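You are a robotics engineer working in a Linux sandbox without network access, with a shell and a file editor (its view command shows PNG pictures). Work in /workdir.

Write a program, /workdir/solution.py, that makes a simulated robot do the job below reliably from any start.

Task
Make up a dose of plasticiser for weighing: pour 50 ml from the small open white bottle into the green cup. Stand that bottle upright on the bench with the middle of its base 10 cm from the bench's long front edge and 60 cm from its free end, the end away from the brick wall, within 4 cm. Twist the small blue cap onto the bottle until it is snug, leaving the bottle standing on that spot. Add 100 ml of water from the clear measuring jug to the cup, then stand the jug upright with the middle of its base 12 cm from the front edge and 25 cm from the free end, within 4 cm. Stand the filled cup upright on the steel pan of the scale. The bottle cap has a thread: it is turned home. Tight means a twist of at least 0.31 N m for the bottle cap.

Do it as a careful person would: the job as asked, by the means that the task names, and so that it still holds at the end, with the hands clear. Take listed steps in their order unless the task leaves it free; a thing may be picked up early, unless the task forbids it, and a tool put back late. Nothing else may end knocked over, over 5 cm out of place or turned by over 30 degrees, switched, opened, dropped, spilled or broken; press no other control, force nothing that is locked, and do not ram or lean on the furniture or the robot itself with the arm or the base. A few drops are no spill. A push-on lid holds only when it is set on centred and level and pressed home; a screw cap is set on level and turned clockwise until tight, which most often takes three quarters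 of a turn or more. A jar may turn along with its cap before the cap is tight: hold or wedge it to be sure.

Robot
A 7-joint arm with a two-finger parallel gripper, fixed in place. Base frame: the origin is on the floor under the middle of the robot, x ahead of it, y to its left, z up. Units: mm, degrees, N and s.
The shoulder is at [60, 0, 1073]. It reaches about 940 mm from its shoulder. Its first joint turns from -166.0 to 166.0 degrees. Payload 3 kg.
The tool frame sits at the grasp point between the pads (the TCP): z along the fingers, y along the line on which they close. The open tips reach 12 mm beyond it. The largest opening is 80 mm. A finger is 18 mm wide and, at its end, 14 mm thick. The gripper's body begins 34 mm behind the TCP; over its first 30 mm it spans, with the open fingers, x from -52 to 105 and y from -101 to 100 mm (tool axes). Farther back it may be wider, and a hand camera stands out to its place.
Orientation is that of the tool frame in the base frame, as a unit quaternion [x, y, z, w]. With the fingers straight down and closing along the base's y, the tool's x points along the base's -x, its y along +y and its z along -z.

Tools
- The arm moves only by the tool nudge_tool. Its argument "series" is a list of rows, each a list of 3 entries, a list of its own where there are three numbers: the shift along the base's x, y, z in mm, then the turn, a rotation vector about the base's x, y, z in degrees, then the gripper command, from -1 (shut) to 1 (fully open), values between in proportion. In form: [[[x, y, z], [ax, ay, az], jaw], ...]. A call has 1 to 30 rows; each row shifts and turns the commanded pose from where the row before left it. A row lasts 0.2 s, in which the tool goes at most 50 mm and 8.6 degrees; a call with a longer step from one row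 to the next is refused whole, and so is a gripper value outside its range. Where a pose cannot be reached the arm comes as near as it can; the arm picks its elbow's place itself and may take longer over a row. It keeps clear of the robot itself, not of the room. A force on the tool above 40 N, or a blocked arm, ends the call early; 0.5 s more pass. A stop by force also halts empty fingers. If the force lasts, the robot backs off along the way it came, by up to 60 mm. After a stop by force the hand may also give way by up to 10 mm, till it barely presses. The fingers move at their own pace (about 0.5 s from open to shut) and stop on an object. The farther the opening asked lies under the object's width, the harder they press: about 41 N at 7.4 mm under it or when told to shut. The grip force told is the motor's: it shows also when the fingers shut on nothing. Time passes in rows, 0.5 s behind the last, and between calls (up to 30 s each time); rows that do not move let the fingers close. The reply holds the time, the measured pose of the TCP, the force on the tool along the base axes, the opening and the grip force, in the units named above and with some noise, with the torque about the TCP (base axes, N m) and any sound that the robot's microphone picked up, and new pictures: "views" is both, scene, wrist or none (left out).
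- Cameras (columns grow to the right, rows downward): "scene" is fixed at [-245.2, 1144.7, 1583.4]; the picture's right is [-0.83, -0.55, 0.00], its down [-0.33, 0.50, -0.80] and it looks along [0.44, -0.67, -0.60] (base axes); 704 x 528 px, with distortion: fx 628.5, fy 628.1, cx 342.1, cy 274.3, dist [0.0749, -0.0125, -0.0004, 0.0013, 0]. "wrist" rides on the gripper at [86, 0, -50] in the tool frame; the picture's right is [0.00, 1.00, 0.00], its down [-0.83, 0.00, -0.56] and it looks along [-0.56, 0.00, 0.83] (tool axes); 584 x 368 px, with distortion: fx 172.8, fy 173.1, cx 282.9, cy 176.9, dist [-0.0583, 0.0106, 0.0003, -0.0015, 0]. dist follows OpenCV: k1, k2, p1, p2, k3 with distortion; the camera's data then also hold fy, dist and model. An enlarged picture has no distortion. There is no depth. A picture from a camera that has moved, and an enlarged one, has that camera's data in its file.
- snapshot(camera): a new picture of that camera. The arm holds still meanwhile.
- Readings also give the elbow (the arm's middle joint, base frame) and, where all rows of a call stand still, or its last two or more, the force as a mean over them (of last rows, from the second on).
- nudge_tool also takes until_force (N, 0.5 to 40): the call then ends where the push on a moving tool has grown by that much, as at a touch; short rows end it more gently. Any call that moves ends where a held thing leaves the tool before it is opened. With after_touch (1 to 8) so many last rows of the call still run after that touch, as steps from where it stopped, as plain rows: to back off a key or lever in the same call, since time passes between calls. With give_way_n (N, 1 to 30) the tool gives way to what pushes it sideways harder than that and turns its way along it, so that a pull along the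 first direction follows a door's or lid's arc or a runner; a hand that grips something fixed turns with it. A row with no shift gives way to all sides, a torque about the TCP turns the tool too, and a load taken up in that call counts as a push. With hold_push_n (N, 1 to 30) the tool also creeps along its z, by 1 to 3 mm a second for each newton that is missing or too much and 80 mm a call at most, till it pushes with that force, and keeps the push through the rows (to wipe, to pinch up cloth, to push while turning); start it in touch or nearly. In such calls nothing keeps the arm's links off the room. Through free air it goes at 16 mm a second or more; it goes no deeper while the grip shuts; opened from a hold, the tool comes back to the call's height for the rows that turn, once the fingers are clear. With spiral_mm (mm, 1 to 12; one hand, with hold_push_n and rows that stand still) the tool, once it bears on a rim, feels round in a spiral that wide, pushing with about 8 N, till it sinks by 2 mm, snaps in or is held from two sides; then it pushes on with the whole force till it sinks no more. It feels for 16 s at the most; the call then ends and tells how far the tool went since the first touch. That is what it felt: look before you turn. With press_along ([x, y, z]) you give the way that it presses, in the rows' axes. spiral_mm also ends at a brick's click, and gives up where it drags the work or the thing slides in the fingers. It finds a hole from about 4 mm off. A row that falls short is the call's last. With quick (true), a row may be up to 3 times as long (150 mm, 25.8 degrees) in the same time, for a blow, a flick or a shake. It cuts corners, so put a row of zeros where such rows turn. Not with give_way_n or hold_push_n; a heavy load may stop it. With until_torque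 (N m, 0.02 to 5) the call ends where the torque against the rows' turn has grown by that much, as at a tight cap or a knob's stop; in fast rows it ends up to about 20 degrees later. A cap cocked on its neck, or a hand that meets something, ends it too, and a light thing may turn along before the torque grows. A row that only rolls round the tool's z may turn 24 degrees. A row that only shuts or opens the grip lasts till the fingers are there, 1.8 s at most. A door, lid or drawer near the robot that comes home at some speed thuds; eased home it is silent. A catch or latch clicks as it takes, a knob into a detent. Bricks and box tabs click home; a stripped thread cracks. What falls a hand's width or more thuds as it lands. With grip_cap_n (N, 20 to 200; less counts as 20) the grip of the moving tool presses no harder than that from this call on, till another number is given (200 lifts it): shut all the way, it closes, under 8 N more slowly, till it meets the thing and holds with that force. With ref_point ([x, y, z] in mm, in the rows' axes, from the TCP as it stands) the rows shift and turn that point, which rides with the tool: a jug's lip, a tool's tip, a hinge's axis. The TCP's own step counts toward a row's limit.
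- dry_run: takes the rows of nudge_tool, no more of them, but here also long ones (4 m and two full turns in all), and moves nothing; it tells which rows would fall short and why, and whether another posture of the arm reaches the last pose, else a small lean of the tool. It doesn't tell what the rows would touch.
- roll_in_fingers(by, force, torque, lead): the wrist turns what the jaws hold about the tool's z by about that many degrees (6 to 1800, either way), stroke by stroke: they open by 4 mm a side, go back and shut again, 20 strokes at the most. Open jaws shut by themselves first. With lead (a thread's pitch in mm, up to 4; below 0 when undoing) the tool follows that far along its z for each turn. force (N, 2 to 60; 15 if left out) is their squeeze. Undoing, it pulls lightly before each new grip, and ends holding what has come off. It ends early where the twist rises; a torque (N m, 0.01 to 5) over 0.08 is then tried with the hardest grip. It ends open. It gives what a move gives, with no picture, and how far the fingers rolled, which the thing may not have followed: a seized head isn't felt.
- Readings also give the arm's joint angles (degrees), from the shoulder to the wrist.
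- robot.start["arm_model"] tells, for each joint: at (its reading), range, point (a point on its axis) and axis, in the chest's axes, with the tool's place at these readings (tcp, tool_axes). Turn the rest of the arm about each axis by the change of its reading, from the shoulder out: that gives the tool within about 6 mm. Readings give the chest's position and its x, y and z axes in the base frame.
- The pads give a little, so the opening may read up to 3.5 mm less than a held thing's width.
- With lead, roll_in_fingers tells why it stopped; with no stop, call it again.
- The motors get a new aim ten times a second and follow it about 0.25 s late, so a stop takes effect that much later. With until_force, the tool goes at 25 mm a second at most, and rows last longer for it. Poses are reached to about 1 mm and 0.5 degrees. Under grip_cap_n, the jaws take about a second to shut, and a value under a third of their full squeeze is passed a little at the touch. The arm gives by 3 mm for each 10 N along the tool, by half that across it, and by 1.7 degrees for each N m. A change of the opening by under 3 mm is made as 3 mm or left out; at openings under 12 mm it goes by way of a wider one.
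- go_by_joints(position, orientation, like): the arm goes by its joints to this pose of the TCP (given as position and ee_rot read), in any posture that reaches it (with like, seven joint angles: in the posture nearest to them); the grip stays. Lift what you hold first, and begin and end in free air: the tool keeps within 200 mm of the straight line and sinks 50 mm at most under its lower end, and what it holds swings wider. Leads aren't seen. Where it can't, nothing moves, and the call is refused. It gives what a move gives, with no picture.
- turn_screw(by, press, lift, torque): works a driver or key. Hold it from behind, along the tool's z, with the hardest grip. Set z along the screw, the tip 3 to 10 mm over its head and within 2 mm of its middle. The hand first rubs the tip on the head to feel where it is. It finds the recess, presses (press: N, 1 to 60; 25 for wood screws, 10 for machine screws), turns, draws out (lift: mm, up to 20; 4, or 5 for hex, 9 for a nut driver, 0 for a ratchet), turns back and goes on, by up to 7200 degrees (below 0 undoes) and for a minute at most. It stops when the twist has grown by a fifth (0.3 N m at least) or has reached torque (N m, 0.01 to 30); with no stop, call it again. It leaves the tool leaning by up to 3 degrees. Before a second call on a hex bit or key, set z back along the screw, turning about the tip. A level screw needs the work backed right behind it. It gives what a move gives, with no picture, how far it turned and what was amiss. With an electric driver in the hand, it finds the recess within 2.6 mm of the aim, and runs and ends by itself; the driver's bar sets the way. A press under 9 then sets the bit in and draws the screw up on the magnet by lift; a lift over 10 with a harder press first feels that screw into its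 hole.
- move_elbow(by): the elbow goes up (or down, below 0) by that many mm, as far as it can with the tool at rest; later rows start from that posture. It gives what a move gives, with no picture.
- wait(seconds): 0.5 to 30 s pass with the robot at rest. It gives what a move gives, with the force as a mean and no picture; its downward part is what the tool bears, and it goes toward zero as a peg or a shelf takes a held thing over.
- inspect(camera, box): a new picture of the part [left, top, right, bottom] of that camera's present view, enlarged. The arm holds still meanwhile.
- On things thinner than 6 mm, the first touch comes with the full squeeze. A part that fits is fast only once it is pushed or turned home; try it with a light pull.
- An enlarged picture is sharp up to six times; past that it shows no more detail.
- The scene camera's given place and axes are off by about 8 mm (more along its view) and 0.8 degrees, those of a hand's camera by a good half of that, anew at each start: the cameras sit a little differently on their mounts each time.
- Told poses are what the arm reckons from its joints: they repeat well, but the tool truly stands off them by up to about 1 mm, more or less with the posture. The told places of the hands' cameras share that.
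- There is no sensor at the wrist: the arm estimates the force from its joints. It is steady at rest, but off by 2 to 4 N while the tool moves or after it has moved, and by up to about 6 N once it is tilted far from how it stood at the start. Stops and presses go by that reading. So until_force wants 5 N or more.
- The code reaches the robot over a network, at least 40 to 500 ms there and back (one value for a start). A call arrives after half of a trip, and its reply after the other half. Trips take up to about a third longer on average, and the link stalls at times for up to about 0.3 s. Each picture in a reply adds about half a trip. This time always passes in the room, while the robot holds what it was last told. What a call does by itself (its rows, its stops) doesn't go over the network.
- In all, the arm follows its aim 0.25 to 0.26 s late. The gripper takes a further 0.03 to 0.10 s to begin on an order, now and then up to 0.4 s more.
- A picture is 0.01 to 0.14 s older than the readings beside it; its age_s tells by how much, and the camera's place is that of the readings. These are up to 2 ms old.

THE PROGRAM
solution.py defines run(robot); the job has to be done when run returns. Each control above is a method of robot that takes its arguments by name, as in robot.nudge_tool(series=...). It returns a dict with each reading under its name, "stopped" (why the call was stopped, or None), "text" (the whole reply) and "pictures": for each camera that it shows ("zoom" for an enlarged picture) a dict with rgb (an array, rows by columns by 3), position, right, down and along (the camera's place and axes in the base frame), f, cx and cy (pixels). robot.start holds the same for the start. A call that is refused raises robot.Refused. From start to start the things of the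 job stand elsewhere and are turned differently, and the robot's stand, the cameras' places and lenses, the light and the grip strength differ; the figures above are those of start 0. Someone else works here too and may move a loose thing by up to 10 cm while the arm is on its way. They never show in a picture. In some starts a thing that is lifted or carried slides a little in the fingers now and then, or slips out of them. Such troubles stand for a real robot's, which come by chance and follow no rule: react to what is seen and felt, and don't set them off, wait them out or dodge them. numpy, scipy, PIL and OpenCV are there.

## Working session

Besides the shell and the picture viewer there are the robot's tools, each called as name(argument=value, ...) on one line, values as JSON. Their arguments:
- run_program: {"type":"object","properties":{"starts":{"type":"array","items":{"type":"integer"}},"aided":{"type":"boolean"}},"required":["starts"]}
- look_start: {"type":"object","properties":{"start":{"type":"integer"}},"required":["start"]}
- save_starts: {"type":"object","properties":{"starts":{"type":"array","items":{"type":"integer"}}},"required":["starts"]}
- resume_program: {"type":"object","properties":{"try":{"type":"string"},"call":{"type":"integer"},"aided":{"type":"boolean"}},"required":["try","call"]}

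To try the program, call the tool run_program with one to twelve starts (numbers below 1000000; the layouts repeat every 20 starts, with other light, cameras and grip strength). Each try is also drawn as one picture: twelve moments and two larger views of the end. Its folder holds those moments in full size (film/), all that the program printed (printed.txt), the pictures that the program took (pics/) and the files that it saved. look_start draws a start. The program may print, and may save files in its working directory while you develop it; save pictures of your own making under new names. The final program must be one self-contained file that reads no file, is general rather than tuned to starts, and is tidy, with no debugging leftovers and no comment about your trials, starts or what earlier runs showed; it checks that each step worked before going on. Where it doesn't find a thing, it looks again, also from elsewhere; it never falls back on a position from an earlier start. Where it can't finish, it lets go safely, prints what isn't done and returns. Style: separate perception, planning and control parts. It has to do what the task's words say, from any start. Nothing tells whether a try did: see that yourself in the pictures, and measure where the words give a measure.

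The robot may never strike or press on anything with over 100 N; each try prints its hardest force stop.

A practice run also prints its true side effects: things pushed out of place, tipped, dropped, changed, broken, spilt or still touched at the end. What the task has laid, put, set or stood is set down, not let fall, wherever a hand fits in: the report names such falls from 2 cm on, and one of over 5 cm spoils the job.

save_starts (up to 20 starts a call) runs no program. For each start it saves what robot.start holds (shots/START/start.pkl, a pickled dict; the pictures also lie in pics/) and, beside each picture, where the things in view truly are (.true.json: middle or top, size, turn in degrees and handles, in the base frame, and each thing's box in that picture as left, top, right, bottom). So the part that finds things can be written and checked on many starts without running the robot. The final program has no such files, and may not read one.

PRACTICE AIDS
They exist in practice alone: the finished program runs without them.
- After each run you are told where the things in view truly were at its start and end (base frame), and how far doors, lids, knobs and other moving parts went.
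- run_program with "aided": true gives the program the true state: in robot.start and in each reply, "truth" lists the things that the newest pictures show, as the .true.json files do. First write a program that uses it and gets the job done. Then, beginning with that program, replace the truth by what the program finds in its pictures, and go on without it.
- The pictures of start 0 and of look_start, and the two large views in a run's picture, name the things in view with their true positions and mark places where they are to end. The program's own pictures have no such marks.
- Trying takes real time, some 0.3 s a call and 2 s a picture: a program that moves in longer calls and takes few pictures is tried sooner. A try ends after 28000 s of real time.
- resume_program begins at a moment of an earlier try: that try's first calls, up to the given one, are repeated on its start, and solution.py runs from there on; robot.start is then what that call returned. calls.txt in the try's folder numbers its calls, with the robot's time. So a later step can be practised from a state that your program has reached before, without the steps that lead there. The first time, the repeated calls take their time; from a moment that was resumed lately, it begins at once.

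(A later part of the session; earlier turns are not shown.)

```bash
cd /workdir; head -30 runs/011_start5/printed.txt | cut -c1-150; python3 - <<'E'
import re,numpy as np
for l in open('/workdir/runs/011_start5/printed.txt'): pass
D={}
for l in open('/workdir/runs/011_start5/printed.txt'):
    if l.startswith('D '):
        n=[float(x) for x in re.findall(r'-?\d+\.?\d*',l)]
        D.setdefault(n[0],[]).append((n[4],n[7],n[11]-n[15]))
for k,v in D.items(): v=np.array(v); print(k,v[2:].mean(0),v[2:].std(0))
E
cut -c1-170 runs/010_start5/printed.txt | tail -40; sed -n '1,400p' runs/011_start5/calls.txt | awk 'NR<4 || (NR>28 && NR<60)' | tr '\n' ';'
```

```text
push 1014.6 [548.4, 441.4, 1019.8] 11.2 0.06 -149.2 [([548.0, 442.0, 1014.0], 1.0)] [([548.0, 441.0, 933.0], 10.0)]  []
run [549.4, 441.8, 1015.9] 11.1 -0.08 83.6 [([549.0, 442.0, 1010.0], 115.0)] [([549.0, 442.0, 932.0], -1.0)]  []
free 0 [548.2, 441.1, 1025.3] 0.7 -0.03 -124.4 [([548.0, 441.0, 1011.0], 115.0)] [([548.0, 441.0, 932.0], -1.0)]  []
free 1 [548.3, 441.0, 1025.2] 1.0 -0.03 -122.8 [([548.0, 441.0, 1011.0], 115.0)] [([548.0, 441.0, 932.0], -1.0)]  []
free 2 [548.3, 441.0, 1025.2] 1.1 -0.05 -121.5 [([548.0, 441.0, 1011.0], 115.0)] [([548.0, 441.0, 932.0], -1.0)]  []
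free 3 [548.3, 440.9, 1025.2] 1.0 0.01 -120.3 [([548.0, 441.0, 1011.0], 115.0)] [([548.0, 441.0, 932.0], -1.0)]  []
free 4 [548.4, 440.8, 1025.1] 0.4 0.03 -118.8 [([548.0, 441.0, 1011.0], 115.0)] [([548.0, 441.0, 932.0], -1.0)]  []
free 5 [548.4, 440.8, 1025.1] 0.7 0.05 -117.5 [([548.0, 441.0, 1011.0], 115.0)] [([548.0, 441.0, 932.0], -1.0)]  []
free 6 [548.3, 441.0, 1025.0] 1.0 -0.1 -115.8 [([548.0, 441.0, 1011.0], 115.0)] [([548.0, 441.0, 932.0], -1.0)]  []
free 7 [548.4, 440.8, 1024.9] 0.9 -0.07 -114.5 [([548.0, 441.0, 1011.0], 115.0)] [([548.0, 441.0, 932.0], -1.0)]  []
free 8 [548.5, 440.8, 1024.9] 1.2 0.01 -112.9 [([548.0, 441.0, 1011.0], 115.0)] [([548.0, 441.0, 932.0], -1.0)]  []
free 9 [548.3, 440.9, 1024.8] 0.7 0.06 -111.7 [([548.0, 441.0, 1011.0], 115.0)] [([548.0, 441.0, 932.0], -1.0)]  []
regrip [548.1, 441.2, 1015.9] 1.9 0.0 -111.4 [([548.0, 441.0, 1011.0], 115.0)] [([548.0, 441.0, 933.0], -1.0)]  []
push 997.6 [548.1, 441.6, 1015.6] 35.2 0.01 -111.1 [([549.0, 442.0, 1010.0], 115.0)] [([549.0, 442.0, 932.0], 0.0)]  []
D 0 -12.86 [-0.26, 0.1, -0.01] [-1.8, -4.6, 35.4] [([549.0, 442.0, 1010.0], 114.0)] [([549.0, 442.0, 932.0], -1.0)] 1015.6 
D 0 -14.71 [-0.21, 0.02, -0.01] [-2.0, -4.4, 35.4] [([549.0, 442.0, 1010.0], 112.0)] [([549.0, 442.0, 932.0], -1.0)] 1015.6 
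D 0 -15.87 [-0.24, 0.21, 0.05] [-2.4, -4.2, 35.3] [([549.0, 442.0, 1010.0], 111.0)] [([549.0, 442.0, 932.0], -1.0)] 1015.5 
D 0 -17.72 [-0.32, 0.07, -0.1] [-3.1, -3.7, 35.3] [([549.0, 442.0, 1010.0], 109.0)] [([549.0, 442.0, 932.0], -1.0)] 1015.5 
D 0 -18.89 [-0.32, 0.08, 0.03] [-2.8, -3.1, 35.3] [([549.0, 442.0, 1010.0], 108.0)] [([549.0, 442.0, 932.0], -1.0)] 1015.5 
D 0 -20.73 [-0.31, 0.02, 0.1] [-2.9, -3.0, 34.6] [([549.0, 442.0, 1010.0], 106.0)] [([549.0, 442.0, 932.0], -1.0)] 1015.5 
D 0 -21.9 [-0.22, 0.0, 0.19] [-2.8, -3.1, 34.4] [([549.0, 442.0, 1010.0], 105.0)] [([549.0, 442.0, 932.0], -1.0)] 1015.4 
D 0 -23.65 [-0.21, 0.01, 0.1] [-2.0, -3.6, 34.5] [([549.0, 442.0, 1010.0], 103.0)] [([549.0, 442.0, 932.0], -1.0)] 1015.3 
D 0 -24.96 [-0.32, -0.05, 0.15] [-2.2, -3.4, 34.5] [([549.0, 442.0, 1010.0], 102.0)] [([549.0, 442.0, 932.0], -1.0)] 1015.3 
D 0 -26.24 [-0.28, 0.08, 0.15] [-1.5, -2.6, 34.5] [([549.0, 442.0, 1010.0], 101.0)] [([549.0, 442.0, 932.0], -1.0)] 1015.3 
D 0 -27.66 [-0.28, 0.08, 0.1] [0.4, -1.3, 34.5] [([549.0, 442.0, 1010.0], 99.0)] [([549.0, 442.0, 932.0], -1.0)] 1015.3 
D 0 -29.44 [-0.25, 0.05, 0.14] [-1.7, -3.2, 35.2] [([549.0, 442.0, 1010.0], 98.0)] [([549.0, 442.0, 932.0], -1.0)] 1015.3 
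D 0 -30.6 [-0.13, 0.02, 0.39] [-2.5, -2.1, 34.0] [([549.0, 442.0, 1010.0], 96.0)] [([549.0, 442.0, 932.0], -1.0)] 1015.3 
D 0 -32.16 [-0.31, -0.04, 0.1] [-0.6, 0.5, 34.5] [([549.0, 442.0, 1010.0], 95.0)] [([549.0, 442.0, 932.0], -1.0)] 1015.2 
D 0 -33.36 [-0.3, 0.0, 0.16] [-0.7, 0.1, 34.7] [([549.0, 442.0, 1010.0], 94.0)] [([549.0, 442.0, 932.0], -1.0)] 1015.2 
D 0 -35.02 [-0.23, -0.07, 0.24] [-0.9, 0.1, 34.1] [([549.0, 442.0, 1010.0], 92.0)] [([549.0, 442.0, 932.0], -2.0)] 1015.2 
0.0 [ 0.177 34.32  99.05 ] [0.12268252 0.68745909 7.00339204]
1.0 [ 0.33 33.41 89.6 ] [0.08443933 0.65184354 0.48989795]
2.0 [ 0.297 33.925 89.55 ] [0.06364747 0.5664583  0.49749372]
3.0 [ 0.2555 33.865  89.5   ] [0.0736529  0.88389762 0.5       ]
push 1014.5 [548.1, 441.4, 1019.8] 11.2 0.11 -149.2 [([548.0, 442.0, 1014.0], 1.0)] [([548.0, 441.0, 933.0], 10.0)]  []
run [549.7, 441.8, 1016.0] 10.8 -0.13 91.4 [([549.0, 442.0, 1010.0], 107.0)] [([549.0, 442.0, 932.0], -2.0)]  []
free 0.1 [548.6, 441.1, 1025.4] 0.8 -0.09 -125.2 [([548.0, 441.0, 1010.0], 107.0)] [([548.0, 441.0, 932.0], -1.0)]  []
free 0.15 [548.5, 441.4, 1025.3] 0.5 -0.01 -115.4 [([548.0, 441.0, 1010.0], 107.0)] [([548.0, 441.0, 932.0], -1.0)] stopped in row 8: the torque g []
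free 0.2 [548.7, 441.1, 1025.1] 0.6 0.01 -104.4 [([548.0, 441.0, 1010.0], 107.0)] [([548.0, 441.0, 932.0], -1.0)]  []
regrip [548.8, 441.0, 1015.9] 2.7 0.06 -104.2 [([548.0, 442.0, 1010.0], 107.0)] [([548.0, 442.0, 933.0], -1.0)]  []
push 1006.9 [548.9, 441.3, 1015.9] 19.2 0.04 -104.0 [([548.0, 442.0, 1010.0], 107.0)] [([548.0, 442.0, 932.0], -1.0)]  []
tw 20 0.2 [549.6, 442.2, 1015.8] 2.8 -0.05 -98.1 [([549.0, 443.0, 1010.0], 101.0)] [([549.0, 443.0, 933.0], 0.0)] stopped in row 6: the torque g []
push 1005.6 [549.6, 442.3, 1015.8] 20.0 -0.14 -98.0 [([549.0, 443.0, 1010.0], 101.0)] [([549.0, 443.0, 932.0], 0.0)]  []
tw 20 0.25 [549.5, 442.4, 1015.8] 2.6 0.08 -95.8 [([549.0, 443.0, 1010.0], 99.0)] [([549.0, 443.0, 932.0], 0.0)] stopped in row 3: the torque g []
push 1005.9 [550.1, 442.7, 1015.6] 19.5 0.04 -95.6 [([550.0, 443.0, 1010.0], 99.0)] [([550.0, 443.0, 932.0], 0.0)]  []
tw 20 0.3 [550.9, 443.9, 1015.5] 17.7 0.14 -84.7 [([550.0, 444.0, 1010.0], 87.0)] [([551.0, 444.0, 932.0], -10.0)]  []
push 1006.1 [549.9, 443.3, 1015.6] 19.4 0.01 -84.5 [([550.0, 444.0, 1010.0], 87.0)] [([549.0, 444.0, 933.0], -10.0)]  []
tw 20 0.35 [550.6, 444.0, 1015.4] 18.5 0.3 -73.5 [([550.0, 444.0, 1010.0], 75.0)] [([550.0, 444.0, 932.0], -22.0)]  []
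push 1005.4 [550.1, 443.7, 1015.4] 20.9 0.08 -73.2 [([550.0, 444.0, 1010.0], 75.0)] [([550.0, 444.0, 932.0], -22.0)]  []
tw 20 0.4 [550.3, 443.9, 1015.4] 21.3 0.23 -62.1 [([550.0, 444.0, 1010.0], 63.0)] [([550.0, 444.0, 932.0], -33.0)]  []
push 1006.0 [550.3, 443.4, 1015.6] 19.5 -0.06 -61.9 [([550.0, 444.0, 1010.0], 63.0)] [([550.0, 444.0, 932.0], -33.0)]  []
tw 20 0.45 [550.4, 443.6, 1015.6] 19.3 0.26 -51.3 [([550.0, 444.0, 1010.0], 51.0)] [([550.0, 444.0, 932.0], -44.0)]  []
push 1005.8 [550.3, 443.3, 1015.6] 19.2 -0.02 -51.0 [([550.0, 444.0, 1010.0], 51.0)] [([550.0, 444.0, 932.0], -45.0)]  []
tw 20 0.5 [550.2, 443.2, 1015.6] 18.9 0.14 -39.9 [([550.0, 444.0, 1010.0], 39.0)] [([550.0, 444.0, 932.0], -56.0)]  []
push 1006.3 [550.3, 443.2, 1015.6] 19.7 -0.1 -39.6 [([550.0, 444.0, 1010.0], 39.0)] [([550.0, 444.0, 932.0], -57.0)]  []
tw 20 0.6 [550.5, 443.3, 1015.7] 19.0 0.18 -28.6 [([551.0, 444.0, 1010.0], 27.0)] [([551.0, 444.0, 932.0], -68.0)]  []
push 997.8 [550.4, 443.2, 1015.6] 33.0 0.13 -28.4 [([550.0, 444.0, 1010.0], 27.0)] [([551.0, 444.0, 932.0], -69.0)]  []
tw 34 0.2 [550.7, 443.7, 1015.6] 4.9 0.0 -24.5 [([551.0, 445.0, 1010.0], 23.0)] [([551.0, 444.0, 933.0], -69.0)] stopped in row 5: the torque g []
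push 998.7 [550.9, 443.8, 1015.5] 33.3 0.02 -24.5 [([551.0, 445.0, 1010.0], 23.0)] [([551.0, 445.0, 932.0], -69.0)]  []
tw 34 0.25 [551.5, 446.0, 1015.1] 5.5 0.05 -20.8 [([552.0, 447.0, 1010.0], 20.0)] [([552.0, 447.0, 933.0], -73.0)] stopped in row 4: the torque g []
push 998.1 [551.4, 446.3, 1014.9] 34.0 -0.01 -20.8 [([552.0, 447.0, 1010.0], 20.0)] [([552.0, 447.0, 933.0], -73.0)]  []
tw 34 0.3 [551.9, 448.1, 1015.1] 5.6 0.05 -17.8 [([552.0, 449.0, 1010.0], 17.0)] [([552.0, 449.0, 932.0], -75.0)] stopped in row 3: the torque g []
push 997.8 [552.5, 449.0, 1014.8] 34.3 0.04 -17.9 [([553.0, 450.0, 1010.0], 17.0)] [([552.0, 449.0, 933.0], -76.0)]  []
tw 34 0.35 [553.5, 450.7, 1014.5] 6.6 -0.05 -12.2 [([554.0, 451.0, 1010.0], 11.0)] [([554.0, 451.0, 932.0], -81.0)] stopped in row 5: the torque g []
push 998.0 [553.7, 450.9, 1014.4] 33.3 0.01 -12.3 [([554.0, 451.0, 1010.0], 11.0)] [([554.0, 451.0, 932.0], -81.0)]  []
tw 34 0.4 [554.6, 453.4, 1014.1] 31.5 0.29 -1.0 [([555.0, 454.0, 1010.0], 0.0)] [([555.0, 454.0, 932.0], -91.0)]  []
push 997.0 [553.4, 451.7, 1014.3] 34.0 0.03 -0.7 [([554.0, 452.0, 1010.0], 0.0)] [([554.0, 452.0, 932.0], -92.0)]  []
tw 34 0.45 [554.0, 453.2, 1010.0] 26.9 0.25 10.7 [([554.0, 453.0, 1010.0], -10.0)] [([554.0, 453.0, 932.0], -101.0)]  []
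push 994.1 [553.6, 452.4, 1010.2] 32.9 0.02 11.2 [([553.0, 452.0, 1010.0], -11.0)] [([553.0, 452.0, 932.0], -102.0)]  []
tw 34 0.5 [554.2, 453.1, 1010.0] 31.1 0.2 22.5 [([554.0, 453.0, 1010.0], -22.0)] [([554.0, 453.0, 932.0], -113.0)]  []
push 993.0 [553.5, 451.9, 1010.1] 34.5 0.11 22.9 [([554.0, 452.0, 1010.0], -23.0)] [([553.0, 452.0, 932.0], -114.0)]  []
tw 34 0.6 [554.3, 453.2, 1009.9] 33.4 0.22 34.0 [([554.0, 453.0, 1010.0], -34.0)] [([554.0, 453.0, 932.0], -125.0)]  []
relax [553.5, 451.7, 1010.1] 5.3 -0.04 34.4 [([553.0, 452.0, 1010.0], -34.0)] [([553.0, 452.0, 932.0], -125.0)]  []
1 2.3 s go_by_joints;2 4.6 s go_by_joints;3 6.9 s go_by_joints;29 48.3 s nudge_tool;30 49.2 s nudge_tool;31 51.0 s nudge_tool;32 52.1 s nudge_tool;33 53.3 s nudge_tool;34 54.4 s nudge_tool;35 55.5 s nudge_tool;36 56.7 s nudge_tool;37 58.0 s nudge_tool;38 59.2 s nudge_tool;39 60.5 s nudge_tool;40 61.7 s nudge_tool;41 63.0 s nudge_tool;42 64.2 s nudge_tool;43 65.5 s nudge_tool;44 66.7 s nudge_tool;45 68.0 s nudge_tool;46 69.2 s nudge_tool;47 70.4 s nudge_tool;48 71.6 s nudge_tool;49 72.9 s nudge_tool;50 74.1 s nudge_tool;51 75.3 s nudge_tool;52 76.6 s nudge_tool;53 77.8 s nudge_tool;54 79.0 s nudge_tool;55 80.3 s nudge_tool;56 81.5 s nudge_tool;57 84.8 s nudge_tool;58 86.0 s nudge_tool;59 87.1 s nudge_tool;
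```

```bash
cd /workdir; wc -l src/*.py dev/*.py solution.py; cat src/10_model.py src/20_view.py
```

```text
  150 src/10_model.py
  169 src/20_view.py
  155 src/22_things.py
   71 src/24_bench.py
   61 src/26_close.py
  264 src/30_plan.py
  257 src/35_manoeuvre.py
   89 src/40_control.py
  171 src/45_observer.py
  123 src/50_job.py
   64 dev/base.py
   46 dev/cal.py
   34 dev/data.py
   28 dev/geo.py
   20 dev/kin.py
    2 dev/lib.py
   15 dev/mont.py
   24 dev/rd.py
    6 dev/showlog.py
   33 dev/world.py
   47 solution.py
 1829 total
"""Dose plasticiser and water into the green cup, cap the bottle and stand the cup on the scale.

The file has five parts: the known shapes, perception, planning, control, and the job itself.
Lengths are in mm, angles in degrees (joint angles in radians), volumes in ml.
"""
import collections
import copy
import itertools

import cv2
import numpy as np
from scipy.ndimage import map_coordinates
from scipy.optimize import least_squares
from scipy.spatial.transform import Rotation

# ======================================================================================
# The task and the shapes of its things
# ======================================================================================

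PLASTICISER_DOSE = 50.0
WATER_DOSE = 100.0
BOTTLE_SPOT = (600.0, 100.0)        # from the bench's free end, from its front edge
JUG_SPOT = (250.0, 120.0)
SPOT_TOLERANCE = 40.0
TIGHT = 0.31                        # N m

BENCH_Z = 850.0
PAN_Z = 955.0
PAN_SIZE = (316.0, 230.0)
SCALE_FRONT = (196.0, 36.0)         # the housing's front edge: ahead of the pan's middle, over the bench

# Outlines of the round things as (radius, height) from the foot up.
OUTLINE = {
    "bottle": np.array([[35.0, 0.0], [35.0, 113.0], [16.0, 144.0], [16.0, 165.0]]),
    "cup": np.array([[39.0, 0.0], [52.0, 85.0]]),
    "jug": np.array([[50.0, 0.0], [60.0, 145.0]]),
    "cap": np.array([[19.0, 0.0], [19.0, 16.0]]),
}
HEIGHT = {name: outline[-1, 1] for name, outline in OUTLINE.items()}
JUG_SPOUT = 70.5                    # the spout's tip from the jug's axis
JUG_HANDLE = (89.0, 102.5, 10.0)    # inner and outer face from the axis, half width
JUG_HANDLE_Z = (27.0, 138.0)

UP = np.array([0.0, 0.0, 1.0])


class Trouble(Exception):
    """A step did not work out."""


def heading(angle):
    """Level unit vector(s) at this angle from the base's x."""
    angle = np.radians(angle)
    return np.stack([np.cos(angle), np.sin(angle), np.zeros_like(angle)], -1)


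def bearing(vector):
    return float(np.degrees(np.arctan2(vector[1], vector[0])))


def wrap(angle):
    return (angle + 180.0) % 360.0 - 180.0


def pose(position=(0.0, 0.0, 0.0), turn=(0.0, 0.0, 0.0)):
    """4 x 4 pose from a position and a rotation vector."""
    result = np.eye(4)
    result[:3, :3] = Rotation.from_rotvec(turn, degrees=True).as_matrix()
    result[:3, 3] = position
    return result


def aimed_pose(position, z, x):
    """Pose with its z along one direction and its x as near to another as can be."""
    z = np.asarray(z, float) / np.linalg.norm(z)
    x = np.asarray(x, float) - z * (z @ x)
    x /= np.linalg.norm(x)
    result = pose(position)
    result[:3, :3] = np.column_stack([x, np.cross(z, x), z])
    return result


def stance(keys):
    """Pose(s) of a vessel from (x, y, z, yaw, tilt): its foot, where it pours to, how far it leans."""
    keys = np.asarray(keys, float)
    yaw, tilt = np.radians(keys[..., 3]), np.radians(keys[..., 4])
    cy, sy, ct, st = np.cos(yaw), np.sin(yaw), np.cos(tilt), np.sin(tilt)
    result = np.zeros(keys.shape[:-1] + (4, 4))
    result[..., :3, 0] = np.stack([cy * ct, sy * ct, -st], -1)
    result[..., :3, 1] = np.stack([-sy, cy, 0 * cy], -1)
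    result[..., :3, 2] = np.stack([cy * st, sy * st, ct], -1)
    result[..., :3, 3] = keys[..., :3]
    result[..., 3, 3] = 1.0
    return result


def key_of(frame, yaw):
    """The stance nearest to a pose, its yaw taken near a given one."""
    yaw = yaw + wrap(bearing(frame[:3, 1]) - 90.0 - yaw)
    return np.r_[frame[:3, 3], yaw, np.degrees(np.arctan2(frame[:3, 2] @ heading(yaw), frame[2, 2]))]


def carried(frame, points):
    """Points given in a frame, expressed in that frame's parent."""
    return np.asarray(points, float) @ frame[:3, :3].T + frame[:3, 3]


def turn_between(start, end):
    """Rotation vector(s) in the base's axes that lead from one pose to the other."""
    relative = end[..., :3, :3] @ np.swapaxes(start[..., :3, :3], -1, -2)
    return Rotation.from_matrix(relative.reshape(-1, 3, 3)).as_rotvec(degrees=True).reshape(relative.shape[:-1])


def blend(start, end, shares):
    """Poses on the straight way between two poses."""
    shares = np.asarray(shares, float)[:, None]
    result = np.tile(np.eye(4), (len(shares), 1, 1))
    result[:, :3, 3] = start[..., :3, 3] + shares * (end[..., :3, 3] - start[..., :3, 3])
    result[:, :3, :3] = (Rotation.from_rotvec(shares * turn_between(start, end), degrees=True).as_matrix()
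                         @ start[..., :3, :3])
    return result


def circle(radius, count, start=0.0, end=360.0):
    return radius * heading(np.linspace(start, end, count, endpoint=False))


class Bench:
    """The bench's own axes: u from the free end along the front edge, v from that edge inward."""

    def __init__(self, corner, yaw):
        self.yaw = yaw
        self.frame = pose([corner[0], corner[1], BENCH_Z], [0.0, 0.0, yaw])

    def point(self, u, v, height=0.0):
        return carried(self.frame, [u, v, height])

    def local(self, points):
        return (np.asarray(points) - self.frame[:3, 3]) @ self.frame[:3, :3]


class Scene:
    """What is known of the workplace: the bench, the pan's middle, and each thing's foot and yaw."""

    def __init__(self, bench=None):
        self.bench = bench
        self.pan = None
        self.foot = {}
        self.yaw = {}
        self.capped = False


# ======================================================================================
# Perception
# ======================================================================================

OFF_PICTURE = -100.0


class View:
    """A picture with its camera. The pictures of the hand's camera share one mount correction."""

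    def __init__(self, picture, mount=None, tool=None, gap=0.0):
        self.told = aimed_pose(picture["position"], picture["along"], np.array(picture["right"], float))
        self.mount = mount
        self.lens = np.array([[picture["f"], 0.0, picture["cx"]],
                              [0.0, picture.get("fy", picture["f"]), picture["cy"]], [0.0, 0.0, 1.0]])
        self.dist = np.array(picture.get("dist", np.zeros(5)), float)
        levels = np.log(cv2.GaussianBlur(picture["rgb"].astype(np.float32), (0, 0), 0.7) + 8.0)
        self.hidden = np.zeros(levels.shape[:2], bool) if tool is None else self.hand_mask(levels.shape, tool, gap)
        levels[self.hidden] = np.nan
        red, green, blue = np.moveaxis(levels, 2, 0)
        self.channels = {"light": (red + green + blue) / 3.0, "pale": blue, "tan": red - blue,
                         "white": 2.0 * blue - red,
                         "green": np.minimum(green - red, 2.0 * (green - blue) + 0.3),
                         "blue": np.minimum(blue - red, 2.0 * (blue - green) + 0.1)}
        greenish = cv2.dilate((self.channels["green"] > 0.22).astype(np.uint8), np.ones((5, 5), np.uint8)) > 0
        self.channels["glass"] = np.where(greenish, np.nan, self.channels["light"])

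    @property
    def frame(self):
        return self.told if self.mount is None else self.told @ self.mount.correction

    @property
    def eye(self):
        return self.frame[:3, 3]

    def grain(self, point):
        """How many mm a pixel spans at a point."""
        return float(np.linalg.norm(point - self.eye)) / self.lens[0, 0]

    def hand_mask(self, shape, tool, gap):
        """The pixels that the fingers and the palm may cover."""
        columns, rows = np.meshgrid(np.arange(0, shape[1], 4) + 1.5, np.arange(0, shape[0], 4) + 1.5)
        camera = np.linalg.inv(tool) @ self.told
        rays = self.bearings(np.dstack([columns, rows])) @ camera[:3, :3].T
        hit = np.zeros(rows.shape, bool)
        for side in (-1.0, 1.0):
            for low, high in (((-14, gap / 2 - 5, -18), (15, gap / 2 + 22, 17)),
                              ((-16, gap / 2 - 3, -50), (18, gap / 2 + 32, -12)),
                              ((-35, 0, -110), (37, 110, -35))):
                spans = (np.array([low, high]) * [1.0, side, 1.0] - camera[:3, 3])[:, None, None] / (rays + 1e-9)
                hit |= np.maximum(spans.min(0).max(-1), 0.0) < spans.max(0).min(-1)
        return np.kron(hit, np.ones((4, 4), bool))[:shape[0], :shape[1]]

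    def hide(self, name, frame):
        """Blank out where a thing in this pose shows."""
        mask = np.zeros(self.hidden.shape, np.uint8)
        rings = [self.project(carried(frame, circle(radius + 2.0, 36) + height * UP)) for radius, height in OUTLINE[name]]
        for pair in zip(rings, rings[1:]):
            pixels = np.vstack(pair)
            pixels = pixels[(pixels != OFF_PICTURE).any(1)]
            if len(pixels) > 2:
                cv2.fillConvexPoly(mask, cv2.convexHull(pixels.round().astype(np.int32)), 1)
        self.channels = {key: np.where(mask > 0, np.nan, channel) for key, channel in self.channels.items()}

    def bearings(self, pixels):
        """Rays through pixels in the camera's own axes."""
        flat = cv2.undistortPoints(np.reshape(pixels, (-1, 1, 2)).astype(float), self.lens, self.dist)
        return np.column_stack([flat[:, 0], np.ones(len(flat))]).reshape(np.shape(pixels)[:-1] + (3,))

    def project(self, points):
        local = (points - self.eye) @ self.frame[:3, :3]
        depth = np.maximum(local[..., 2], 1e-3)
        x, y = local[..., 0] / depth, local[..., 1] / depth
        r2 = np.minimum(x * x + y * y, 6.0)
        k1, k2, p1, p2, k3 = self.dist
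        gain = 1.0 + r2 * (k1 + r2 * (k2 + r2 * k3))
        x, y = (x * gain + 2 * p1 * x * y + p2 * (r2 + 2 * x * x), y * gain + p1 * (r2 + 2 * y * y) + 2 * p2 * x * y)
        pixels = np.stack([x, y], -1) * np.diag(self.lens)[:2] + self.lens[:2, 2]
        return np.where((r2 < 6.0)[..., None] & (local[..., 2:] > 1.0), pixels, OFF_PICTURE)

    def sample(self, channel, points):
        """A channel's values where these points show; NaN where they don't."""
        pixels = self.project(points)
        return map_coordinates(self.channels[channel], [pixels[..., 1], pixels[..., 0]], order=1, cval=np.nan)


def grid(frame, xs, ys):
    """Points of a frame's level plane, rows along y and columns along x."""
    x, y = np.meshgrid(xs, ys)
    return carried(frame, np.dstack([x, y, np.zeros_like(x)]))


def smoothed(chart, sigma):
    """Gaussian mean of a chart that has gaps."""
    known = np.isfinite(chart)
    total, weight = (cv2.GaussianBlur(layer.astype(np.float32), (0, 0), sigma)
                     for layer in (np.where(known, chart, 0.0), known))
    return np.where(known, total / np.maximum(weight, 1e-6), np.nan)


class Mount:
    """How the hand's camera sits off its told place, learnt from the marks on the bench top."""

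    PATCH, REACH, GRAIN = 12, 11, 1.5       # half a patch and how far it is sought, in cells; mm a cell

    def __init__(self):
        self.error = np.zeros(6)
        self.correction = np.eye(4)
        self.views = []
        self.links = []

    def chart(self, view, bench):
        points = grid(bench.frame, np.arange(0.0, 1100.0, self.GRAIN), np.arange(0.0, 300.0, self.GRAIN))
        chart = view.sample("pale", points)
        drop = view.eye - points
        chart[np.linalg.norm(drop, axis=2) ** 2 / drop[..., 2] / view.lens[0, 0] > 3.2] = np.nan
        return points, (smoothed(chart, 0.8) - smoothed(chart, 5.0)).astype(np.float32)

    def matches(self, first, second):
        """Cells of one chart and where the other shows the same marks."""
        half, wide = self.PATCH, self.PATCH + self.REACH
        usable = [cv2.erode(np.isfinite(chart).astype(np.uint8), np.ones((2 * size + 1,) * 2, np.uint8), borderValue=0)
                  for chart, size in ((first, half), (second, wide))]
        pairs = []
        for row, column in np.argwhere((usable[0] & usable[1])[::half, ::half]) * half:
            fit = cv2.matchTemplate(second[row - wide:row + wide + 1, column - wide:column + wide + 1],
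                                    first[row - half:row + half + 1, column - half:column + half + 1],
                                    cv2.TM_CCOEFF_NORMED)
            i, j = np.unravel_index(np.argmax(fit), fit.shape)
            if fit[i, j] < 0.75 or not (0 < i < 2 * self.REACH and 0 < j < 2 * self.REACH):
                continue
            top = fit[i - 1:i + 2, j - 1:j + 2]
            mixed = (top[0, 0] + top[2, 2] - top[0, 2] - top[2, 0]) / 4.0
            bend = np.array([[top[0, 1] + top[2, 1] - 2 * top[1, 1], mixed], [mixed, top[1, 0] + top[1, 2] - 2 * top[1, 1]]])
            if np.linalg.eigvalsh(bend).max() < -0.04:
                fine = -np.linalg.solve(bend, [(top[2, 1] - top[0, 1]) / 2.0, (top[1, 2] - top[1, 0]) / 2.0])
                pairs.append([[row, column], [row + i - self.REACH + fine[0], column + j - self.REACH + fine[1]]])
        return np.reshape(pairs, (-1, 2, 2))

    def learn(self, views, bench):
        """Match these views with the earlier ones and with each other, then fit the mount anew."""
        charts = [self.chart(view, bench)[1] for view in self.views]
        for view in views:
            chart = self.chart(view, bench)[1]
            for other, other_chart in zip(self.views, charts):
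                cells = self.matches(other_chart, chart) if np.abs(other.told - view.told).max() > 0.05 else []
                if len(cells) >= 4:
                    points = carried(bench.frame, np.dstack([cells[..., ::-1] * self.GRAIN, 0.0 * cells[..., 0]]))
                    self.links.append([(each.told, each.bearings(each.project(points[:, k])))
                                       for k, each in enumerate((other, view))])
            self.views.append(view)
            charts.append(chart)
        for loss, scale in (("soft_l1", 1.0), ("cauchy", 0.4)):
            self.error = least_squares(self.misfit, self.error, loss=loss, f_scale=scale).x
        self.correction = pose(self.error[:3], self.error[3:])

    def misfit(self, error):
        """How far the two sightings of each mark lie apart on the bench, and a pull toward no error."""
        parts = [error / [8.0, 8.0, 8.0, 1.0, 1.0, 1.0] * 0.3]
        for link in self.links:
            places = []
            for told, bearings in link:
                frame = told @ pose(error[:3], error[3:])
                rays = bearings @ frame[:3, :3].T
                places.append(frame[:2, 3] + rays[:, :2] * (BENCH_Z - frame[2, 3]) / rays[:, 2:])
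            parts.append((places[0] - places[1]).ravel())
        return np.concatenate(parts)
```

```bash
cd /workdir; cat src/22_things.py src/24_bench.py
```

```text
# ---- finding the round things

# Rings that give a thing away from above: channel, height, (radius, weight) pairs, the contrast that counts fully.
RINGS = {
    "cup": [("green", 85.0, ((46.0, 1.0), (58.0, -1.0)), 0.3), ("green", 85.0, ((25.0, 1.0), (85.0, -1.0)), 0.3)],
    "cap": [("blue", 16.0, ((14.0, 1.0), (25.0, -1.0)), 0.4)],
    "bottle": [("light", 160.0, ((6.0, -1.0), (16.0, 1.0)), 1.0), ("pale", 113.0, ((31.0, 1.0), (40.0, -1.0)), 0.25)],
    "jug": [("glass", 145.0, ((55.0, -0.7), (59.0, 1.0), (63.0, -0.3)), 0.05),
            ("tan", 18.0, ((43.0, -1.0), (56.0, 1.0)), 0.08)],
}
# The channel in which a thing stands out from its ground, and the contrast that counts fully.
STANDS_OUT = {"cup": ("green", 0.45), "cap": ("blue", 0.8), "bottle": ("white", 0.3)}
LEAST_SUPPORT = {"cup": 0.5, "cap": 0.55, "bottle": 0.55, "jug": 0.55}
JUG_RIM = np.array([[0, 70.0], [6, 69.3], [12, 66.6], [18, 63.9], [24, 61.5], [30, 60.1], [38, 59.3], [48, 58.9]])
MOUTH_RADIUS = 14.8


class Edge:
    """Points along an edge of a thing, and how a channel changes across it."""

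    STEP = ((-1.0, 1.0), (1.0, -1.0))
    LINE = ((-1.0, -0.6), (0.0, 1.0), (1.0, -0.4))

    def __init__(self, channel, points, outward, full, taps=STEP, signed=True):
        self.channel, self.points, self.outward = channel, points, outward
        self.full, self.taps, self.signed = full, taps, signed

    def evidence(self, view, frames, width):
        """From -1 to 1 for each point (NaN if unseen), with the thing in each of these poses."""
        axes = np.swapaxes(frames[:, :3, :3], 1, 2)
        contrast = sum(weight * view.sample(self.channel, (self.points + offset * width * self.outward) @ axes
                                            + frames[:, None, :3, 3]) for offset, weight in self.taps)
        return np.tanh((contrast if self.signed else np.abs(contrast)) / self.full * 1.2)


def support(view, edges, frames, width, shown=0.4):
    """Mean evidence of the edges' visible points, less where under this share of them shows."""
    evidence = np.concatenate([edge.evidence(view, frames, width) for edge in edges], 1)
    return np.nansum(evidence, 1) / np.maximum(np.isfinite(evidence).sum(1), shown * evidence.shape[1])


def is_inside(name, points):
    radius = np.interp(points[..., 2], OUTLINE[name][:, 1], OUTLINE[name][:, 0], left=0.0, right=0.0)
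    return np.hypot(points[..., 0], points[..., 1]) < radius


def silhouette(name, eye):
    """Points of a round thing's silhouette and the ways out of it, for an eye in the thing's frame."""
    outline = OUTLINE[name]
    count = 72 if outline[:, 0].max() > 30.0 else 48
    points = [circle(radius, count) + height * UP for radius, height in outline]
    outward = [circle(1.0, count)] * len(outline)
    for (r0, h0), (r1, h1) in zip(outline, outline[1:]):
        cosine = (r0 + (r1 - r0) / (h1 - h0) * (eye[2] - h0)) / max(np.hypot(*eye[:2]), 1e-6)
        shares = np.linspace(0.0, 1.0, int((h1 - h0) / 5.0) + 2)[1:-1, None]
        for side in (-1.0, 1.0) if abs(cosine) < 1.0 else ():
            radial = heading(bearing(eye) + side * np.degrees(np.arccos(cosine)))
            points.append((r0 + shares * (r1 - r0)) * radial + (h0 + shares * (h1 - h0)) * UP)
            outward.append(radial + 0.0 * shares)
    points, outward = np.vstack(points), np.vstack(outward)
    sights = (eye - points) / np.linalg.norm(eye - points, axis=1, keepdims=True)
    along = (points + 1.5 * outward)[:, None] + np.arange(-200.0, 200.0, 1.0)[:, None] * sights[:, None]
    free = ~is_inside(name, along).any(1) & (np.abs((outward * sights).sum(1)) < 0.85)
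    return points[free], outward[free]


def jug_edges():
    angles = np.r_[np.arange(-45.0, 45.0, 2.5), np.arange(45.0, 315.0, 5.0)]
    rim = np.interp(np.abs(wrap(angles)), *JUG_RIM.T)[:, None] * heading(angles) + HEIGHT["jug"] * UP
    outward = np.cross(np.roll(rim, -1, 0) - np.roll(rim, 1, 0), UP)
    outward /= np.linalg.norm(outward, axis=1, keepdims=True)
    sides = np.array([[x, y, 135.0] for x in np.arange(-92.0, -63.0, 2.5) for y in (-JUG_HANDLE[2], JUG_HANDLE[2])])
    return [Edge("glass", rim, outward, 0.06, Edge.LINE),
            Edge("pale", sides, sides * [0.0, 1.0 / JUG_HANDLE[2], 0.0], 0.12, signed=False),
            Edge("tan", circle(50.0, 24) + 15.0 * UP, circle(-3.0, 24), 0.08)]


def edges_of(name, view, frame):
    if name == "jug":
        return jug_edges()
    channel, full = STANDS_OUT[name]
    return [Edge(channel, *silhouette(name, carried(np.linalg.inv(frame), view.eye)), full)]


def best_of(rate, start, steps, count=3, rounds=4):
    """Coarse-to-fine search on a grid round a start: (best point, its rating)."""
    best, steps = np.array(start, float), np.array(steps, float)
    for _ in range(rounds):
        spans = [np.arange(-count, count + 1) * step if step else [0.0] for step in steps]
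        tried = best + np.array(list(itertools.product(*spans)))
        ratings = rate(tried)
        best, steps, count = tried[np.argmax(ratings)], steps / 2.5, 2
    return best, float(ratings.max())


def fit_thing(view, name, foot, yaw=None, reach=6.0):
    """Fit an upright thing near this foot: (foot, yaw, support). A jug's yaw is sought if not given."""
    key = np.r_[foot, yaw or 0.0, 0.0]
    edges = edges_of(name, view, stance(key))
    width = max(2.2 if name == "jug" else 1.0, 1.7 * view.grain(foot + HEIGHT[name] * UP))

    def rate(keys):
        return support(view, edges, stance(keys), width, 0.85 if name == "jug" else 0.5)

    step = 0.8 * width
    count = int(np.ceil(reach / step))
    if name == "jug" and yaw is None:
        turned = key + np.arange(0.0, 360.0, 4.0)[:, None] * [0, 0, 0, 1, 0]
        key = max((best_of(rate, each, [step, step, 0, 0, 0], 2, 1) for each in turned), key=lambda found: found[1])[0]
        count = 2
    key, _ = best_of(rate, key, [step, step, 0, 0, 0], count, 1)
    key, rating = best_of(rate, key, [step / 2, step / 2, 0, 2.0 * (name == "jug"), 0], 2)
    return key[:3], key[3], rating


def ring_map(view, name, frame, xs, ys):
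    """How much each cell of a level grid looks like the foot of this thing."""
    cell = xs[1] - xs[0]
    pad = int(90.0 / cell)
    wide = [np.arange(-pad, len(each) + pad) * cell + each[0] for each in (xs, ys)]
    total = np.zeros((len(ys), len(xs)))
    for channel, height, taps, full in RINGS[name]:
        chart = view.sample(channel, grid(frame, *wide) + height * UP)
        for radial in circle(1.0, 40):
            contrast = 0.0
            for radius, weight in taps:
                column, row = np.round(radial[:2] * radius / cell).astype(int) + pad
                contrast = contrast + weight * chart[row:row + len(ys), column:column + len(xs)]
            total += np.nan_to_num(np.clip(contrast / full, -1.0, 1.0))
    return total / (40 * len(RINGS[name]))


def likely_feet(view, name, frame, xs, ys, count=3):
    """The best matches for a thing in a region of a level frame, the best first: (foot, yaw, support)."""
    ratings = ring_map(view, name, frame, xs, ys)
    feet = grid(frame, xs, ys)
    found = []
    for _ in range(count):
        foot = feet[np.unravel_index(np.argmax(ratings), ratings.shape)]
        found.append(fit_thing(view, name, foot, reach=12.0))
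        ratings = np.where(np.linalg.norm(feet - foot, axis=2) < 30.0, -1.0, ratings)
    return sorted(found, key=lambda each: -each[2])


def has_dark_mouth(view, foot):
    """Whether the top of a bottle at this foot shows an opening."""
    top = foot + HEIGHT["bottle"] * UP
    away = (top - view.eye) * [1.0, 1.0, 0.0] / (view.eye[2] - top[2])
    if np.linalg.norm(away) > 0.8:
        return True
    inside = view.sample("light", top - 9.0 * away + circle(3.0, 8))
    rim = view.sample("light", top + circle(MOUTH_RADIUS, 24))
    return bool(np.nanmedian(np.r_[rim, -9.0]) - np.nanmedian(np.r_[inside, 9.0]) > 0.5)


# ---- finding the bench and the pan

def line_edge(channel, start, end, outward, full, signed=True):
    points = np.linspace(start, end, int(np.linalg.norm(np.subtract(end, start)) / 10.0) + 1)
    return Edge(channel, points, np.tile(outward, (len(points), 1)), full, signed=signed)


def front_edge(first, last):
    return line_edge("tan", [first, 0.0, 0.0], [last, 0.0, 0.0], [0.0, -1.0, 0.0], 0.15)


def find_front(view, cup):
    """The bench's front edge, between the robot and the cup: (bench with its corner abreast of the cup, support)."""
    edges = [front_edge(-300.0, 500.0)]

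    def frames(tried):
        keys = np.zeros((len(tried), 5))
        keys[:, :3], keys[:, 3] = cup - tried[:, :1] * heading(tried[:, 1] + 90.0), tried[:, 1]
        return stance(keys)

    across = bearing(cup - ARM_FOOT) - 90.0
    tried = np.array(list(itertools.product(np.arange(30.0, 360.0, 6.0), across + np.arange(-84.0, 85.0, 2.0))))
    best = tried[np.argmax(support(view, edges, frames(tried), 12.0))]
    best, rating = best_of(lambda each: support(view, edges, frames(each), 5.0), best, [3.0, 0.7], 5)
    return Bench(frames(best[None])[0, :3, 3], wrap(best[1])), rating


def find_corner(views, bench):
    """The bench with its corner moved along the front edge to the free end, and the support for that."""
    ends = [line_edge("tan", [0.0, 12.0, 0.0], [0.0, 330.0, 0.0], [-1.0, 0.0, 0.0], 0.15)]
    tried = np.arange(-900.0, -60.0, 2.0)
    frames = np.array([bench.frame @ pose([u, 0.0, 0.0]) for u in tried])
    ratings = sum(support(view, ends, frames, 7.0) + 0.3 * support(view, [front_edge(10.0, 150.0)], frames, 7.0)
                  - 0.3 * np.maximum(support(view, [front_edge(-150.0, -10.0)], frames, 7.0), 0.0) for view in views)
    ratings = np.convolve(ratings, np.ones(5) / 5.0, "same") / len(views)
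    return Bench(frames[np.argmax(ratings), :3, 3], bench.yaw), float(ratings.max())


def find_pan(views, bench):
    """The middle of the scale's pan and the support for it."""
    wide, deep = PAN_SIZE[0] / 2, PAN_SIZE[1] / 2
    ahead, below = SCALE_FRONT[0], SCALE_FRONT[1] - (PAN_Z - BENCH_Z)
    edges = [line_edge("light", [-wide, y, 0.0], [wide, y, 0.0], [0.0, 1.0, 0.0], 0.25, signed=False) for y in (-deep, deep)]
    edges += [line_edge("tan", [x, -deep, 0.0], [x, deep / 2, 0.0], [-np.sign(x), 0.0, 0.0], 0.12) for x in (-wide, wide)]
    edges.append(line_edge("tan", [-wide, -ahead, below], [wide, -ahead, below], [0.0, 1.0, 0.0], 0.12))

    def rate(tried, width):
        keys = np.column_stack([carried(bench.frame, np.column_stack([tried[:, :2], np.full(len(tried), PAN_Z - BENCH_Z)])),
                                bench.yaw + tried[:, 2], np.zeros(len(tried))])
        return sum(support(view, edges, stance(keys), width, 0.85) for view in views) / len(views)

    tried = np.array(list(itertools.product(np.arange(150.0, 650.0, 6.0), np.arange(420.0, 720.0, 6.0), [0.0])))
    starts = tried[np.argsort(-rate(tried, 6.0))[:12]]
    best, rating = max((best_of(lambda each: rate(each, 3.5), start, [3.0, 3.0, 1.5], 2, 2) for start in starts),
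                       key=lambda found: found[1])
    return bench.point(best[0], best[1], PAN_Z - BENCH_Z), rating


def refit_bench(views, bench):
    """The bench's corner and yaw that fit its edges best in all these pictures."""
    edges = [line_edge("tan", [10.0, 0.0, 0.0], [900.0, 0.0, 0.0], [0.0, -1.0, 0.0], 0.5),
             line_edge("tan", [0.0, 10.0, 0.0], [0.0, 330.0, 0.0], [-1.0, 0.0, 0.0], 0.5)]

    def frames(tried):
        return np.array([bench.frame @ pose([u, v, 0.0], [0.0, 0.0, turn]) for u, v, turn in tried])

    best, _ = best_of(lambda tried: sum(support(view, edges, frames(tried), 3.0, 1.0) for view in views),
                      np.zeros(3), [3.0, 3.0, 0.3], 6, 3)
    return Bench(frames([best])[0, :3, 3], bench.yaw + best[2])
```

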